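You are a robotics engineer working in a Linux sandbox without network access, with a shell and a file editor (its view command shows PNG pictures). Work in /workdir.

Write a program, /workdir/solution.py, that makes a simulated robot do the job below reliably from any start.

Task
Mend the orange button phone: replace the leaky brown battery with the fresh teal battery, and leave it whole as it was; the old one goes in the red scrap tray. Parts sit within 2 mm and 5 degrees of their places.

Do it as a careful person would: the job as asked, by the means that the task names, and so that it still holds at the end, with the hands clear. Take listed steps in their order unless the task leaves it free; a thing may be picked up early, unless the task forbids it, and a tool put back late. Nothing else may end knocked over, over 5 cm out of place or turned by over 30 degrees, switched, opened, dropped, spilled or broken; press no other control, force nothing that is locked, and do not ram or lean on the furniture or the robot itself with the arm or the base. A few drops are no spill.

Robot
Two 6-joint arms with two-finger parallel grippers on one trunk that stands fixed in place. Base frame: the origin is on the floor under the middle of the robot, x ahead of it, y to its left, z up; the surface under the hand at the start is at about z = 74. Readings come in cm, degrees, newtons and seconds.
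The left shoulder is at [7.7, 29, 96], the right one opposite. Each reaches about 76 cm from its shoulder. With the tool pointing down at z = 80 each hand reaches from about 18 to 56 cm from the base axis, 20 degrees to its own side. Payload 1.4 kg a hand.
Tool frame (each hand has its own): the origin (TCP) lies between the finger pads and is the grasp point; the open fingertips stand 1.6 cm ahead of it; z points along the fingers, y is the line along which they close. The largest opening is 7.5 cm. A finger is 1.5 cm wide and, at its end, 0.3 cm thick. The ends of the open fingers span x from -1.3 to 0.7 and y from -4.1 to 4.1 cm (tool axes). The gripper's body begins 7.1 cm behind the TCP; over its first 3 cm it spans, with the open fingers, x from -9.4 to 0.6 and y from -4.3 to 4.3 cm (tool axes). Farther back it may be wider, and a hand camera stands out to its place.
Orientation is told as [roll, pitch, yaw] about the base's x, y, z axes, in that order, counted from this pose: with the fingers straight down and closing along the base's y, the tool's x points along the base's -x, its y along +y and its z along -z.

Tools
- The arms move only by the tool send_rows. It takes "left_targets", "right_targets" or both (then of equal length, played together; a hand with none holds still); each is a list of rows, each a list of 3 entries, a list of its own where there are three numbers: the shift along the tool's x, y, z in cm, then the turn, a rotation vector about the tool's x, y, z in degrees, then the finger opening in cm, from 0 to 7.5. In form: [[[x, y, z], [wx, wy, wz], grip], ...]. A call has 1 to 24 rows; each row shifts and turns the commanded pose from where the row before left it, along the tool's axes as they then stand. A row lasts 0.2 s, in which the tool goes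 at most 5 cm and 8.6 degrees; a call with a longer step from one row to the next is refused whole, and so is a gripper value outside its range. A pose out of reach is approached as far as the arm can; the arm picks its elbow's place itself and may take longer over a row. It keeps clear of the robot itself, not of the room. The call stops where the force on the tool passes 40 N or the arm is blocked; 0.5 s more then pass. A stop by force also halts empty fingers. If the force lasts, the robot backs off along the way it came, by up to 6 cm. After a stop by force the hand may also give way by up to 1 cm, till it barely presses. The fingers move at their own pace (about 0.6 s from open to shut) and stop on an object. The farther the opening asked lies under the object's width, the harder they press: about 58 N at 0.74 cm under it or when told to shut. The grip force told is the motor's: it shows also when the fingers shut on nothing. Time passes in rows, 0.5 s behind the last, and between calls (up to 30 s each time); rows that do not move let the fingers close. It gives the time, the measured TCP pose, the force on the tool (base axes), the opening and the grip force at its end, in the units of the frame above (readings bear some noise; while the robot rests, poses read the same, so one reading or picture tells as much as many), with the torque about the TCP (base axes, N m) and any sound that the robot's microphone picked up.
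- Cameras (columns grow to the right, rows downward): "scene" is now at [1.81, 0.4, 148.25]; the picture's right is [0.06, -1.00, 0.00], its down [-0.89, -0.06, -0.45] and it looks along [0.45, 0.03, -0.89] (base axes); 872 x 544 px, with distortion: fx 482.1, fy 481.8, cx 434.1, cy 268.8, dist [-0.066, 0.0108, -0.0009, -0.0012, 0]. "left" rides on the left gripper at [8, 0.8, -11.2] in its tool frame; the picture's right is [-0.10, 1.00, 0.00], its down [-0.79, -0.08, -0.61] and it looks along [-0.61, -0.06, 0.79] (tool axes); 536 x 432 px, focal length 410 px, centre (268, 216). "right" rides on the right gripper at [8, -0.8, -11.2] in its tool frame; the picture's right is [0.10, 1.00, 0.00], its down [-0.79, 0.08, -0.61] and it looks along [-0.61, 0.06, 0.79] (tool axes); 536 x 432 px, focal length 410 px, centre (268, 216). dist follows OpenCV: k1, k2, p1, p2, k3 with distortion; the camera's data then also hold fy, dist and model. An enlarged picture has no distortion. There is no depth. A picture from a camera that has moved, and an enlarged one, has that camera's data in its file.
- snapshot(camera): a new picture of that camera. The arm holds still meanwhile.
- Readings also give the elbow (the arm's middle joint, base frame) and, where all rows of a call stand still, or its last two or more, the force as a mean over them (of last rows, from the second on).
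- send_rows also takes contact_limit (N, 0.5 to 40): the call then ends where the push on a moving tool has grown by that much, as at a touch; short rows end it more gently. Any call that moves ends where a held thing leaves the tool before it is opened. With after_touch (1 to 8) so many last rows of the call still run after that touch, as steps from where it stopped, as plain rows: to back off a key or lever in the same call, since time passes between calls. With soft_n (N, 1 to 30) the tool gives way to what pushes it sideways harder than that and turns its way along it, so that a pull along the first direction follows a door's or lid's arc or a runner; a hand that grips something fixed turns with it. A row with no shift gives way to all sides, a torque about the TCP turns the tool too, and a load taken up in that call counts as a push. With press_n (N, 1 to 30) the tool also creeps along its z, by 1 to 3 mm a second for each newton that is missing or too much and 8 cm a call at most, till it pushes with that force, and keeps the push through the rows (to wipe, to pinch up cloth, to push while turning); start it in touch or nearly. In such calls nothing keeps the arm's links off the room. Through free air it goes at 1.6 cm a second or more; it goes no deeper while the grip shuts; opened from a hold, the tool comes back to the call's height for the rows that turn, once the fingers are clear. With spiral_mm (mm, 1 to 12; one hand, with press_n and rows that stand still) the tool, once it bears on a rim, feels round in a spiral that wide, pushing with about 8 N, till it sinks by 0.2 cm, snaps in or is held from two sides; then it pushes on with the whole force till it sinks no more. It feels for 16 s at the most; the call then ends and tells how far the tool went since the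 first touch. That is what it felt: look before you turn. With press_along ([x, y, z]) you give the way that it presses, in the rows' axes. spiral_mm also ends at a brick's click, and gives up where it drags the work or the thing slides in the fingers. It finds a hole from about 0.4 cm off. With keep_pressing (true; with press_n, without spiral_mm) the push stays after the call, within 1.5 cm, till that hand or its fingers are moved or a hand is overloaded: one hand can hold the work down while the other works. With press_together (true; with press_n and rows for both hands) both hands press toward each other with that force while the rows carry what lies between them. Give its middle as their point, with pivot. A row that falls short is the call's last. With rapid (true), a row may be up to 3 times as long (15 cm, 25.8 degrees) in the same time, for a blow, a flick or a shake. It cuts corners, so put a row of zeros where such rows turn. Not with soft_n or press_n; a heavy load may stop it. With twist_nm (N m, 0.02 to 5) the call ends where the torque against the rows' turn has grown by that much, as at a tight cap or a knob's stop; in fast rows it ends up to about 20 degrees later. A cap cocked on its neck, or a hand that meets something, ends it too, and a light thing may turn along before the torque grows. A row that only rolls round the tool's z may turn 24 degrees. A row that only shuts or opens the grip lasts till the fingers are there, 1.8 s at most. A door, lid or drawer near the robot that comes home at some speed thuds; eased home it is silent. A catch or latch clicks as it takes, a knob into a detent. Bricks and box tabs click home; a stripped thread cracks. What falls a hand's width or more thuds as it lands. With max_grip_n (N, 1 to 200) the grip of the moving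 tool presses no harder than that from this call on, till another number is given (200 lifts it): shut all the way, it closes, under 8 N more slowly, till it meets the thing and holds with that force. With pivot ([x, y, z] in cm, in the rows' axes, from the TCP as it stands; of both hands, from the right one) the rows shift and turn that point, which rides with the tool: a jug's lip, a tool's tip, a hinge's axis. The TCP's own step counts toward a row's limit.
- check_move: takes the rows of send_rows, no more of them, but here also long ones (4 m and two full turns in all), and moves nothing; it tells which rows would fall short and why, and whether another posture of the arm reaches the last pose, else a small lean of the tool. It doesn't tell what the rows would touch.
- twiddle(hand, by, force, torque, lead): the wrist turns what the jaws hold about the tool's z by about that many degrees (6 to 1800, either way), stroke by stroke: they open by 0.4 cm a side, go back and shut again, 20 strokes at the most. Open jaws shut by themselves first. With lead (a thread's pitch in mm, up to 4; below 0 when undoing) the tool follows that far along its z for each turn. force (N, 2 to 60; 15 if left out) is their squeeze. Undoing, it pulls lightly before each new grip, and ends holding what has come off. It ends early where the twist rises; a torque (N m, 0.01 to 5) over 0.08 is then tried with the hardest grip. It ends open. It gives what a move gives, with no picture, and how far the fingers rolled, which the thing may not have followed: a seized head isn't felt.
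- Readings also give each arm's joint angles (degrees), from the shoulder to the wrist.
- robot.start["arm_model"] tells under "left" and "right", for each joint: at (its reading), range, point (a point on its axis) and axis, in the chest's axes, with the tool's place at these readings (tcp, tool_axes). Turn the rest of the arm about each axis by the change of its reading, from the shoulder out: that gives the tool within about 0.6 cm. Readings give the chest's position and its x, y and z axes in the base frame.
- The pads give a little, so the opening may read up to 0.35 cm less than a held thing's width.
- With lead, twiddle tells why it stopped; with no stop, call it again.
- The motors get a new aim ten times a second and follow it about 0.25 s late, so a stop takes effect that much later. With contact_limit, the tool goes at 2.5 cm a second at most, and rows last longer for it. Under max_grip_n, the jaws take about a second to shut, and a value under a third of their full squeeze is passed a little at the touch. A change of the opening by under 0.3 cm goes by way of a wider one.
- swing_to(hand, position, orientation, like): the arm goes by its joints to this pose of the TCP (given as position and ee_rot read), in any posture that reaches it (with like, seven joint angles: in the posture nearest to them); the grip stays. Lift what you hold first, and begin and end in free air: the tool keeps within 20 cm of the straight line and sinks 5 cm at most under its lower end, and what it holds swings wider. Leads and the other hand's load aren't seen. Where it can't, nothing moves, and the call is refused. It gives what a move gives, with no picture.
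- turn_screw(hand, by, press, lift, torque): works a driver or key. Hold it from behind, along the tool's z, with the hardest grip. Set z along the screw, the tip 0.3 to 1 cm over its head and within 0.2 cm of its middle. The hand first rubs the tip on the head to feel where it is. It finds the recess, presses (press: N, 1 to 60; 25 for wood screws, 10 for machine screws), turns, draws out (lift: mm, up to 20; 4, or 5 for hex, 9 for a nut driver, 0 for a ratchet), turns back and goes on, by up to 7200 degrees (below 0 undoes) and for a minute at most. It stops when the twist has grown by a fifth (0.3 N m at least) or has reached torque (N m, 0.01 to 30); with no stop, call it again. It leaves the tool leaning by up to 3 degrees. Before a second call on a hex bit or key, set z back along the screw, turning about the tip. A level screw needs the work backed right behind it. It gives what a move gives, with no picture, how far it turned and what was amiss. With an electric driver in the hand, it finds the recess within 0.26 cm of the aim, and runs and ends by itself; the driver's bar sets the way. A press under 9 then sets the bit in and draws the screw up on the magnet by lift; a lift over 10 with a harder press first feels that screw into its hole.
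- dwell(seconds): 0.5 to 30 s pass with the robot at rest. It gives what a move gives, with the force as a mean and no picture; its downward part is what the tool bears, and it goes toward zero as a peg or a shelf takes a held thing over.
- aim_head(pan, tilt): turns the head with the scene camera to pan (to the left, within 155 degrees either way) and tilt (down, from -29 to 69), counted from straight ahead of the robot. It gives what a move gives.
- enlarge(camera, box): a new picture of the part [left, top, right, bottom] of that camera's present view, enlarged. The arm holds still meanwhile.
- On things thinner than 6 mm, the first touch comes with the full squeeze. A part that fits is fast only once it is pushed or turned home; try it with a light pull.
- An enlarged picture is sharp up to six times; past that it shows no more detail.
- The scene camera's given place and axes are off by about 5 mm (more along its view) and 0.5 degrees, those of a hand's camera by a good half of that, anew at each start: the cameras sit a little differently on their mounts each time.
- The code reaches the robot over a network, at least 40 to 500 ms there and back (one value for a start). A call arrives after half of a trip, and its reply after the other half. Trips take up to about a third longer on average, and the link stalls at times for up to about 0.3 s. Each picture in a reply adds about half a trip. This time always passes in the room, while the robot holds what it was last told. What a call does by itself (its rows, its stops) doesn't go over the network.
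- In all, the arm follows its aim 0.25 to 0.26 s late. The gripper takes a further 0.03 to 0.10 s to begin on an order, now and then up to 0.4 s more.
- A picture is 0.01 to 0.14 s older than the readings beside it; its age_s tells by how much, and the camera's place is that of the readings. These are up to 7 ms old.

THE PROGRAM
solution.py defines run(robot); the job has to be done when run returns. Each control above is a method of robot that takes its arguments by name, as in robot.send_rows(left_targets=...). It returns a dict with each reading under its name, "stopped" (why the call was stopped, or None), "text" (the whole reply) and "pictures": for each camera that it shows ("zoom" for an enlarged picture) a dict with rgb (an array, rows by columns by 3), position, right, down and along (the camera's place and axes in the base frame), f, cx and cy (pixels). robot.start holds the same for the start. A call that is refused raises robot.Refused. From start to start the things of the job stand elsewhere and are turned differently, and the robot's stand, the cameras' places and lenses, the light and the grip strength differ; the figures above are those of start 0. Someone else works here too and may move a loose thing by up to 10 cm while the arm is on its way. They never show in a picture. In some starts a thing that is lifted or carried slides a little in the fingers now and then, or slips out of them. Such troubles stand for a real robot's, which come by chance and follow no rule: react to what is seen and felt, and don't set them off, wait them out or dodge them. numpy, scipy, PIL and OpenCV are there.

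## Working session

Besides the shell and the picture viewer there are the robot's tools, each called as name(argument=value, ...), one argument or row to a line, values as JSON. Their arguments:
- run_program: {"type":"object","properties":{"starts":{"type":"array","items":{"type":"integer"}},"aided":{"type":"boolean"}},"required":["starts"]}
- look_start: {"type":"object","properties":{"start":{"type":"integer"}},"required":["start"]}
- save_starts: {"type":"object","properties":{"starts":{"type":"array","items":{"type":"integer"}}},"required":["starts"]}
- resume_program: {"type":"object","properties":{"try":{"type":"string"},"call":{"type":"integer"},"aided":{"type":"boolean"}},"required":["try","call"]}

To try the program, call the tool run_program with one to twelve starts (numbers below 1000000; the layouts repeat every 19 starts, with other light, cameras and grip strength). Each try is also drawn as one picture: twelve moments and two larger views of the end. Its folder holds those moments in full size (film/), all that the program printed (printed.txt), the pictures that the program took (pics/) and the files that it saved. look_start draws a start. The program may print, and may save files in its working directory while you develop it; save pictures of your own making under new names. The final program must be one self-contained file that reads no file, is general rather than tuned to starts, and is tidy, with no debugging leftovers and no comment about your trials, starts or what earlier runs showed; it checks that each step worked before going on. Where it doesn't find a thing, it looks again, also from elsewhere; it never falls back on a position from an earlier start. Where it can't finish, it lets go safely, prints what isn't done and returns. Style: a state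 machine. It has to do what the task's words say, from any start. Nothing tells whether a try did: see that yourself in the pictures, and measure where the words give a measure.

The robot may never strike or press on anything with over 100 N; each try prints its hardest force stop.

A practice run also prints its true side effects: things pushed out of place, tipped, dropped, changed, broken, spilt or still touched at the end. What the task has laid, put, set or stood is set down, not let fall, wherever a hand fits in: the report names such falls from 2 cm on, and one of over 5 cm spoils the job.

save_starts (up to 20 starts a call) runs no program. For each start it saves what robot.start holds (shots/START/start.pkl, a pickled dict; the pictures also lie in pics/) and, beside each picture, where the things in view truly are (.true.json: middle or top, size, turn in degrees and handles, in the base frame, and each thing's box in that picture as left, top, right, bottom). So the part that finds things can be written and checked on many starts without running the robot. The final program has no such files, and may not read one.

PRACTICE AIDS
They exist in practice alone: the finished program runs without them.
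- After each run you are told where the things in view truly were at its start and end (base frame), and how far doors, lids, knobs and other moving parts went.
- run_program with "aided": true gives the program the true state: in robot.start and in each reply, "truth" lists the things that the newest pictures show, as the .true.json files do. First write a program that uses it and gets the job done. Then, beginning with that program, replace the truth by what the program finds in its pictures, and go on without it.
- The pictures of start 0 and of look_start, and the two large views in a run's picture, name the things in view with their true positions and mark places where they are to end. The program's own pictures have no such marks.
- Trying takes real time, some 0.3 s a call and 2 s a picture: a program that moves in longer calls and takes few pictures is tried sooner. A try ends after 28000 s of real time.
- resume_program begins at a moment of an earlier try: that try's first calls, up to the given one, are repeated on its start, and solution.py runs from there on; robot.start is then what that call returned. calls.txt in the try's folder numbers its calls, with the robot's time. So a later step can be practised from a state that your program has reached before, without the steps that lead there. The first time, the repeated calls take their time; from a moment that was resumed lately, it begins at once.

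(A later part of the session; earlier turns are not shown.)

```bash
cd /workdir; sed -n '/^SEAT_FRESH/,$p' runs/026_start0/log.txt | grep -v -e 'look<track' | cut -c1-210 | sed 's/move<//; s/stopped in row.*//' | awk '/^SEAT_FRESH/{p=1} /^TAKE_COVER/{p=0} /^SEAT_COVER/{p=1} p' | grep -v '^    #.*follow open phone q\(1.00\|0.9\)' | head -150
```

```text
SEAT_FRESH
      R t139 go<carry n4 by [ 0.05 -0.03 -2.05  0.   -0.    0.  ] -> [38.81, -13.9, 79.03] [-0.9, 1.4, -33.4] F [-0.4, 0.8, -0.8] w 3.3  
        TRUE fresh teal battery [38.5, -13.5, 77.5] -32.0 1 [77.3, 77.8]
    #43 follow fresh battery q0.97 [ 38.6  -13.79  77.69  -0.39   2.03 -33.31] look<carry<carry
      R t141 go<carry n7 by [7.41 5.67 0.31 0.7  0.6  2.38] -> [36.37, -5.11, 79.33] [-1.2, 1.6, -35.4] F [-1.2, -1.2, -0.2] w 3.3  
        TRUE fresh teal battery [36.1, -4.6, 77.9] -34.0 1 [77.6, 78.2]
    #44 follow fresh battery q0.94 [ 36.15  -4.99  78.    -0.53   2.35 -35.25] look<carry<carry
   ERR [0.17 0.04 2.23 0.37 0.08 0.53] seat<seat_fresh<run
      R t143 nudge<seat n5 by [ 0.07 -0.11  1.43  0.49 -0.37  0.52] -> [36.12, -5.09, 78.13] [-1.6, 1.7, -36.0] F [-0.1, 0.6, 0.0] w 3.3  
        TRUE fresh teal battery [35.7, -4.6, 76.6] -34.0 1 [76.3, 77.0]
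   ERR [-0.13 -0.13  1.03  0.16  0.53 -0.04] seat<seat_fresh<run
      R t144 nudge<seat n3 by [-0.14  0.24  0.27 -0.07 -0.61 -0.03] -> [36.15, -5.01, 77.69] [-1.7, 1.1, -36.0] F [-0.2, -0.6, -0.1] w 3.3  
        TRUE fresh teal battery [35.8, -4.5, 76.2] -34.0 0 [75.9, 76.5]
   ERR [-0.12 -0.05  0.62  0.16 -0.01 -0.05] seat<seat_fresh<run
      R t146 nudge<seat n3 by [-0.23 -0.02  0.35  0.11  0.01 -0.08] -> [36.23, -5.11, 77.36] [-1.7, 1.1, -36.1] F [-0.4, -0.1, 0.0] w 3.3  
        TRUE fresh teal battery [35.8, -4.5, 75.9] -34.0 0 [75.6, 76.2]
   ERR [-0.04 -0.04  0.3   0.2  -0.01  0.22] seat<seat_fresh<run
      R t147 nudge<seat n3 by [-0.03  0.05  0.35  0.14  0.01  0.41] -> [36.3, -5.03, 77.12] [-2.0, 1.1, -36.4] F [-1.6, -1.1, 0.8] w 3.3  
        TRUE orange button phone [37.1, -5.3, 75.3] -35.0 0 [74.6, 76.1]
        TRUE fresh teal battery [35.9, -4.5, 75.6] -35.0 0 [75.4, 75.9]
   ERR [ 0.01 -0.01  0.03 -0.02  0.    0.07] seat<seat_fresh<run
      R t148 jaws<release<seat_fresh n3 by [0. 0. 0. 0. 0. 0.] -> [36.31, -5.05, 77.13] [-2.0, 1.1, -36.4] F [-0.5, -1.6, 0.4] w 4.11  
        TRUE orange button phone [37.3, -5.0, 75.3] -36.0 0 [74.6, 76.1]
        TRUE fresh teal battery [36.1, -4.2, 75.6] -36.0 0 [75.3, 75.8]
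      R t150 go<rise n4 by [ 0.02 -0.01 -3.38 -0.36 -0.13 -0.  ] -> [36.18, -5.06, 79.79] [-2.1, 1.0, -36.3] F [-2.2, -0.8, -0.8] w 4.11  
        TRUE orange button phone [37.2, -5.0, 75.3] -36.0 0 [74.6, 76.1]
        TRUE fresh teal battery [36.0, -4.2, 75.6] -36.0 0 [75.3, 75.8]
    #51 follow fresh battery q0.99 [ 35.98  -4.66  75.8   -1.01   2.39 -36.98] track<seat_fresh<run
   ERR [-0.   -0.05 -0.04  0.02 -0.04 -0.08] seat_fresh<run<run
seated [-0.   -0.05 -0.04  0.02 -0.04 -0.08]
SURVEY
      R t151 go<rise n3 by [ 0.05 -0.1  -2.71  0.    0.    0.  ] -> [36.16, -5.07, 82.55] [-2.1, 1.0, -36.4] F [-0.4, -0.3, -1.3] w 4.11  
      R t154 go<park n10 by [ -3.14 -31.45 -13.78  -1.91  -1.27 -16.64] -> [24.05, -34.03, 96.61] [0.1, -0.1, -20.2] F [-1.7, 1.7, -1.6] w 4.11  
    #52 spot scrap tray [(0.73, array([35. , 22.5,  0. ]))]
    #53 spot closed phone [(0.68, array([ 66.5,  -9.5, -25. ])), (0.65, array([ 26. ,   5.5, -65. ]))]
    #54 recognise closed phone q0.26 [ 67.34  -9.97  76.29  -1.87  -0.51 -24.71] find<locate<survey
    #55 recognise closed phone q0.42 [ 26.84   4.78  75.24   1.63   3.2  115.42] find<locate<survey
    #53 spot open phone [(0.77, array([ 37.25,  -6.25, -35.  ])), (0.63, array([ 30. ,   0.5, 135. ])), (0.49, array([23.  ,  3.75,  5.  ]))]
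    #56 recognise open phone q0.94 [ 37.6   -6.05  76.09  -0.78  -0.47 -36.03] find<locate<survey
SEAT_COVER
      L t186 go<carry n7 by [-0.19  0.09 -4.06 -0.12 -0.61 -0.01] -> [26.09, 5.4, 79.69] [0.4, 1.5, -63.7] F [0.3, -1.1, -1.5] w 4.75  
        TRUE orange battery cover [26.1, 6.5, 77.9] -64.0 0 [77.5, 78.3]
    #66 follow cover q0.97 [ 25.92   5.77  78.55  -0.    -1.29 -63.58] look<carry<carry
      L t189 go<carry n9 by [-13.08   0.75  -0.1    0.73  -0.07 -29.34] -> [35.22, -4.72, 79.93] [0.2, 0.3, -34.6] F [2.9, -3.3, -0.6] w 4.75  
        TRUE orange battery cover [34.9, -3.8, 78.0] -36.0 1 [77.6, 78.5]
        TRUE orange battery cover [34.9, -3.8, 78.0] -36.0 1 [77.6, 78.4]
    #67 follow cover q0.88 [ 34.88  -4.48  78.79  -0.28  -2.64 -34.37] look<carry<carry
   ERR [-0.88 -0.3   2.33  0.14 -0.73  0.01] seat<seat_cover<run
      L t191 nudge<seat n5 by [-0.94  0.33  1.19  0.14  0.73  0.27] -> [36.18, -5.07, 78.75] [0.1, 1.0, -34.6] F [-1.2, 1.7, 0.1] w 4.75  
        TRUE orange battery cover [36.0, -4.2, 76.9] -35.0 1 [76.5, 77.3]
   ERR [ 0.24  0.01  1.23 -0.01 -0.35 -0.02] seat<seat_cover<run
      L t192 nudge<seat n3 by [ 0.03 -0.04 -0.25  0.17 -0.21 -0.01] -> [36.11, -4.96, 78.83] [0.2, 1.3, -34.6] F [-1.2, 1.7, -0.9] w 4.75  
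        TRUE orange battery cover [35.9, -4.0, 77.0] -35.0 0 [76.6, 77.4]
   ERR [ 0.08  0.04  1.3   0.07 -0.06  0.03] seat<seat_cover<run
      L t194 nudge<seat n4 by [ 0.19  0.01  0.8  -0.09  0.61  0.02] -> [35.81, -4.66, 78.07] [0.1, 2.0, -34.6] F [-1.3, 0.8, 0.4] w 4.75  
        TRUE orange battery cover [35.5, -3.7, 76.2] -35.0 1 [75.8, 76.7]
   ERR [-0.36  0.1   0.55 -0.    0.1   0.12] seat<seat_cover<run
      L t195 nudge<seat n4 by [-0.26 -0.32 -0.67 -0.01 -0.11  0.3 ] -> [36.13, -5.26, 78.95] [0.0, 1.3, -34.8] F [-1.0, 1.1, 0.0] w 4.75  
        TRUE orange battery cover [36.0, -4.2, 77.1] -35.0 0 [76.7, 77.5]
   ERR [ 0.27 -0.02  1.43 -0.14 -0.43 -0.01] seat<seat_cover<run
      L t197 nudge<seat n3 by [ 0.18  0.08  0.45 -0.42  0.41 -0.28] -> [35.88, -5.04, 78.49] [0.1, 1.9, -34.8] F [1.2, -1.0, 1.0] w 4.75  
        TRUE orange battery cover [35.8, -4.0, 76.6] -35.0 1 [76.2, 77.1]
   ERR [-0.07  0.05  0.96  0.   -0.05  0.06] seat<seat_cover<run
      L t198 nudge<seat n3 by [-0.18 -0.06  0.26  0.05 -0.2   0.04] -> [36.04, -5.18, 78.34] [0.1, 1.8, -34.8] F [-1.7, 2.2, -0.1] w 4.75  
        TRUE orange battery cover [35.9, -4.1, 76.5] -35.0 0 [76.1, 76.9]
   ERR [ 0.18 -0.02  0.8   0.01 -0.26  0.11] seat<seat_cover<run
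      L t200 nudge<seat n4 by [ 0.19 -0.05 -0.68  0.31  0.11  0.34] -> [35.86, -5.0, 78.4] [0.2, 2.2, -35.0] F [0.1, 0.7, -0.5] w 4.75  
        TRUE orange battery cover [35.7, -3.9, 76.5] -36.0 1 [76.1, 77.0]
   ERR [-0.11  0.07  0.85  0.07  0.08 -0.23] seat<seat_cover<run
      L t201 nudge<seat n4 by [-0.13 -0.07  0.72  0.03  0.08 -0.42] -> [36.02, -5.23, 78.34] [0.0, 1.8, -34.9] F [-1.8, 1.5, -0.3] w 4.75  
        TRUE orange battery cover [35.9, -4.2, 76.5] -36.0 1 [76.1, 76.9]
   ERR [ 0.2  -0.05  0.78 -0.09 -0.33 -0.  ] seat<seat_cover<run
      L t203 nudge<seat n4 by [ 0.06  0.09 -0.77 -0.31 -0.16 -0.01] -> [35.78, -4.89, 78.41] [0.2, 2.7, -34.8] F [-0.5, 0.5, -0.7] w 4.75  
        TRUE orange battery cover [35.6, -3.9, 76.6] -36.0 1 [76.1, 77.0]
   ERR [-0.22  0.02  0.85  0.11  0.55  0.16] seat<seat_cover<run
      L t204 nudge<seat n3 by [-0.1   0.01 -0.16  0.09 -0.51  0.38] -> [35.92, -5.01, 78.62] [0.3, 2.0, -34.9] F [0.9, -0.4, -1.1] w 4.75  
        TRUE orange battery cover [35.8, -3.9, 76.7] -36.0 1 [76.3, 77.2]
   ERR [-0.07  0.05  1.03  0.23 -0.15  0.11] seat<seat_cover<run
      L t206 nudge<seat n4 by [-0.05  0.07  0.71  0.4   0.57 -0.13] -> [35.98, -5.05, 78.48] [-0.2, 1.9, -34.8] F [-1.6, 1.7, 0.4] w 4.75  
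        TRUE orange battery cover [35.8, -4.1, 76.6] -36.0 1 [76.2, 77.0]
   ERR [ 0.   -0.04  0.94 -0.3  -0.38 -0.03] seat<seat_cover<run
      L t207 nudge<seat n3 by [ 0.09 -0.06  0.34 -0.65  0.48 -0.08] -> [36.02, -5.24, 78.31] [0.2, 2.0, -34.9] F [-0.5, 0.6, 0.6] w 4.75  
        TRUE orange button phone [37.2, -5.0, 75.3] -35.0 0 [74.6, 76.1]
        TRUE orange battery cover [35.9, -4.1, 76.5] -35.0 1 [76.1, 76.9]
   ERR [ 0.17  0.01  0.79  0.12 -0.27  0.13] seat<seat_cover<run
      L t209 nudge<seat n4 by [-0.01 -0.11 -0.76  0.54 -0.24  0.36] -> [35.97, -5.14, 78.59] [0.0, 2.4, -35.0] F [-1.9, 0.5, -0.4] w 4.75  
        TRUE orange battery cover [35.8, -4.1, 76.7] -36.0 1 [76.3, 77.2]
   ERR [ 0.08 -0.02  1.03 -0.02  0.19 -0.03] seat<seat_cover<run
      L t210 nudge<seat n3 by [ 0.04  0.08  0.46 -0.3  -0.16 -0.28] -> [36.05, -5.2, 78.32] [0.2, 1.9, -35.0] F [1.7, -1.3, 2.2] w 4.75  
        TRUE orange button phone [37.2, -5.0, 75.3] -36.0 0 [74.6, 76.1]
        TRUE orange battery cover [35.9, -4.1, 76.5] -36.0 1 [76.0, 76.9]
        TRUE fresh teal battery [36.0, -4.2, 75.6] -36.0 0 [75.3, 75.9]
   ERR [ 0.15  0.01  0.76  0.13 -0.47 -0.01] seat<seat_cover<run
      L t212 nudge<seat n3 by [0.22 0.14 0.01 0.33 1.03 0.04] -> [35.94, -4.95, 78.41] [0.1, 2.6, -34.9] F [-1.9, 2.2, -0.1] w 4.75  
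        TRUE fresh teal battery [36.0, -4.2, 75.6] -36.0 0 [75.3, 75.8]
        TRUE orange battery cover [35.8, -4.0, 76.6] -36.0 1 [76.1, 77.0]
   ERR [-0.06  0.02  0.88  0.05  0.18 -0.05] seat<seat_cover<run
      L t213 nudge<seat n3 by [-0.03 -0.03  0.45  0.03 -0.08 -0.3 ] -> [35.98, -5.04, 77.92] [0.0, 2.9, -34.7] F [-1.9, 0.7, -0.9] w 4.75  
        TRUE orange battery cover [35.8, -4.0, 76.1] -36.0 1 [75.6, 76.5]
   ERR [-0.01 -0.04  0.37  0.02  0.33  0.1 ] seat<seat_cover<run
      L t215 nudge<seat n3 by [-0.2   0.09 -0.1  -0.17 -0.92  0.34] -> [36.0, -5.09, 77.65] [0.0, 2.3, -34.8] F [0.9, -2.1, -0.2] w 4.75  ['heard: snap']
        TRUE orange button phone [37.2, -5.1, 75.4] -35.0 1 [74.6, 76.2]
        TRUE fresh teal battery [36.0, -4.3, 75.7] -35.0 1 [75.3, 76.0]
        TRUE orange battery cover [35.8, -4.1, 75.8] -36.0 1 [75.3, 76.2]
   ERR [-0.05 -0.    0.02 -0.06 -0.5   0.09] seat<seat_cover<run
      L t218 press<seat_cover<run n12 by [0. 0. 0. 0. 0. 0.] -> [36.06, -5.1, 77.4] [-0.1, 2.1, -34.7] F [-0.6, 1.0, 6.5] w 4.75  
        TRUE orange button phone [37.2, -5.1, 75.3] -36.0 0 [74.6, 76.1]
        TRUE fresh teal battery [36.0, -4.3, 75.6] -36.0 0 [75.3, 75.8]
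        TRUE orange battery cover [35.8, -4.1, 75.7] -36.0 0 [75.3, 76.0]
   ERR [-0.05 -0.   -0.1  -0.17 -1.31  0.06] seat_cover<run<run
pressed [-0.05 -0.   -0.1  -0.17 -1.31  0.06]
      L t221 press<seat_cover<run n12 by [0. 0. 0. 0. 0. 0.] -> [36.04, -5.13, 77.26] [-0.1, 2.1, -34.8] F [-0.2, 0.2, 14.5] w 4.75  
   ERR [-0.02 -0.   -0.1  -0.17 -1.91  0.16] seat_cover<run<run
pressed [-0.02 -0.   -0.1  -0.17 -1.91  0.16]
      L t224 jaws<release<seat_cover n3 by [0. 0. 0. 0. 0. 0.] -> [36.2, -5.14, 77.36] [-0.1, 1.8, -34.7] F [5.0, -5.6, -1.7] w 5.51  
        TRUE orange button phone [37.2, -5.0, 75.3] -36.0 0 [74.6, 76.1]
        TRUE fresh teal battery [36.0, -4.2, 75.6] -36.0 0 [75.3, 75.8]
        TRUE orange battery cover [35.7, -4.0, 75.7] -36.0 0 [75.3, 76.1]
      L t225 go<rise n4 by [ 0.06 -0.01 -3.1   0.01 -0.04  0.  ] -> [36.19, -5.25, 76.75] [0.0, 1.7, -34.8] F [-1.7, 1.7, 0.9] w 5.51  
      L t226 go<rise n4 by [ 0.18  0.01 -3.61  0.38  0.16 -0.1 ] -> [36.14, -5.08, 79.75] [-0.1, 2.3, -34.8] F [-2.8, 3.2, 0.6] w 5.51  
    #88 follow closed phone q0.99 [ 37.17  -5.75  76.41  -0.02  -0.78 -34.55] track<seat_cover<run
PRESS_COVER
      L t231 jaws<press_cover<run n3 by [0. 0. 0. 0. 0. 0.] -> [36.0, -5.07, 79.61] [-0.3, 2.5, -35.1] F [0.6, -1.2, -0.4] w 0.01  
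      L t232 nudge<align n4 by [ 0.39 -0.01  1.34 -0.8  -3.26 -0.58] -> [35.82, -4.76, 78.04] [0.3, -0.4, -34.4] F [2.1, -1.4, 0.3] w 0.01  
    #89 follow closed phone q0.95 [ 37.03  -5.91  76.47  -0.14  -1.08 -34.78] track<align<press_cover
   ERR [ 0.08  0.26 -0.4   0.12  0.66  0.38] align<press_cover<run
      L t234 nudge<align n3 by [ 0.06 -0.16 -0.4   0.12 -0.66  0.64] -> [35.65, -4.78, 78.37] [0.3, -0.9, -34.6] F [0.7, -1.0, -0.2] w 0.01  
    #90 follow closed phone q0.95 [ 37.02  -5.91  76.51  -0.25  -1.34 -34.73] track<align<press_cover
   ERR [-0.02  0.15 -0.1   0.14  0.43  0.13] align<press_cover<run
      L t237 press<press_cover<run n12 by [0. 0. 0. 0. 0. 0.] -> [35.68, -4.96, 77.67] [0.2, -1.2, -34.9] F [-3.1, 4.2, 18.5] w 0.01  
        TRUE orange button phone [37.2, -5.1, 75.3] -36.0 0 [74.6, 76.1]
        TRUE fresh teal battery [36.1, -4.2, 75.6] -36.0 0 [75.3, 75.8]
        TRUE orange battery cover [35.7, -4.0, 75.7] -36.0 0 [75.3, 76.0]
      L t239 go<rise n6 by [-0.15  0.01 -5.1   0.01 -0.04 -0.  ] -> [36.0, -5.26, 78.09] [0.0, -2.2, -35.0] F [3.1, -2.8, -0.2] w 0.01  
        TRUE orange battery cover [35.8, -4.0, 75.7] -36.0 0 [75.3, 76.1]
      L t240 go<rise n5 by [ 0.31 -0.04 -4.6   0.07  1.07 -0.36] -> [35.53, -4.83, 81.65] [0.4, -0.3, -34.8] F [-1.4, 3.5, -1.0] w 0.01  
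      L t241 go<rise n2 by [-0.21  0.01 -1.02  0.2  -0.9   0.36] -> [35.55, -4.86, 82.51] [0.3, -0.8, -34.8] F [-2.9, 4.3, -0.4] w 0.01  
      L t243 jaws<press_cover<run n3 by [0. 0. 0. 0. 0. 0.] -> [35.66, -4.97, 82.91] [0.2, -1.3, -34.8] F [-0.1, 0.3, -0.3] w 7.49  
    #91 follow closed phone q0.97 [ 37.19  -5.92  76.55  -0.26  -1.51 -34.72] track<press_cover<run
SURVEY
      L t246 go<park n13 by [ 16.86  35.32 -14.26  -0.46   1.33 -55.27] -> [24.31, 34.52, 96.42] [0.0, 0.1, 20.4] F [0.1, -0.8, -0.7] w 7.49  
    #92 spot scrap tray [(0.73, array([35. , 22.5,  0. ]))]
    #93 spot closed phone [(0.86, array([ 37.5,  -6. , -35. ])), (0.68, array([ 66.5,  -9.5, -25. ]))]
    #94 recognise closed phone q0.99 [ 37.63  -6.11  76.07  -0.72  -0.54 -36.15] find<locate<survey
INSPECT
pictures 94
```

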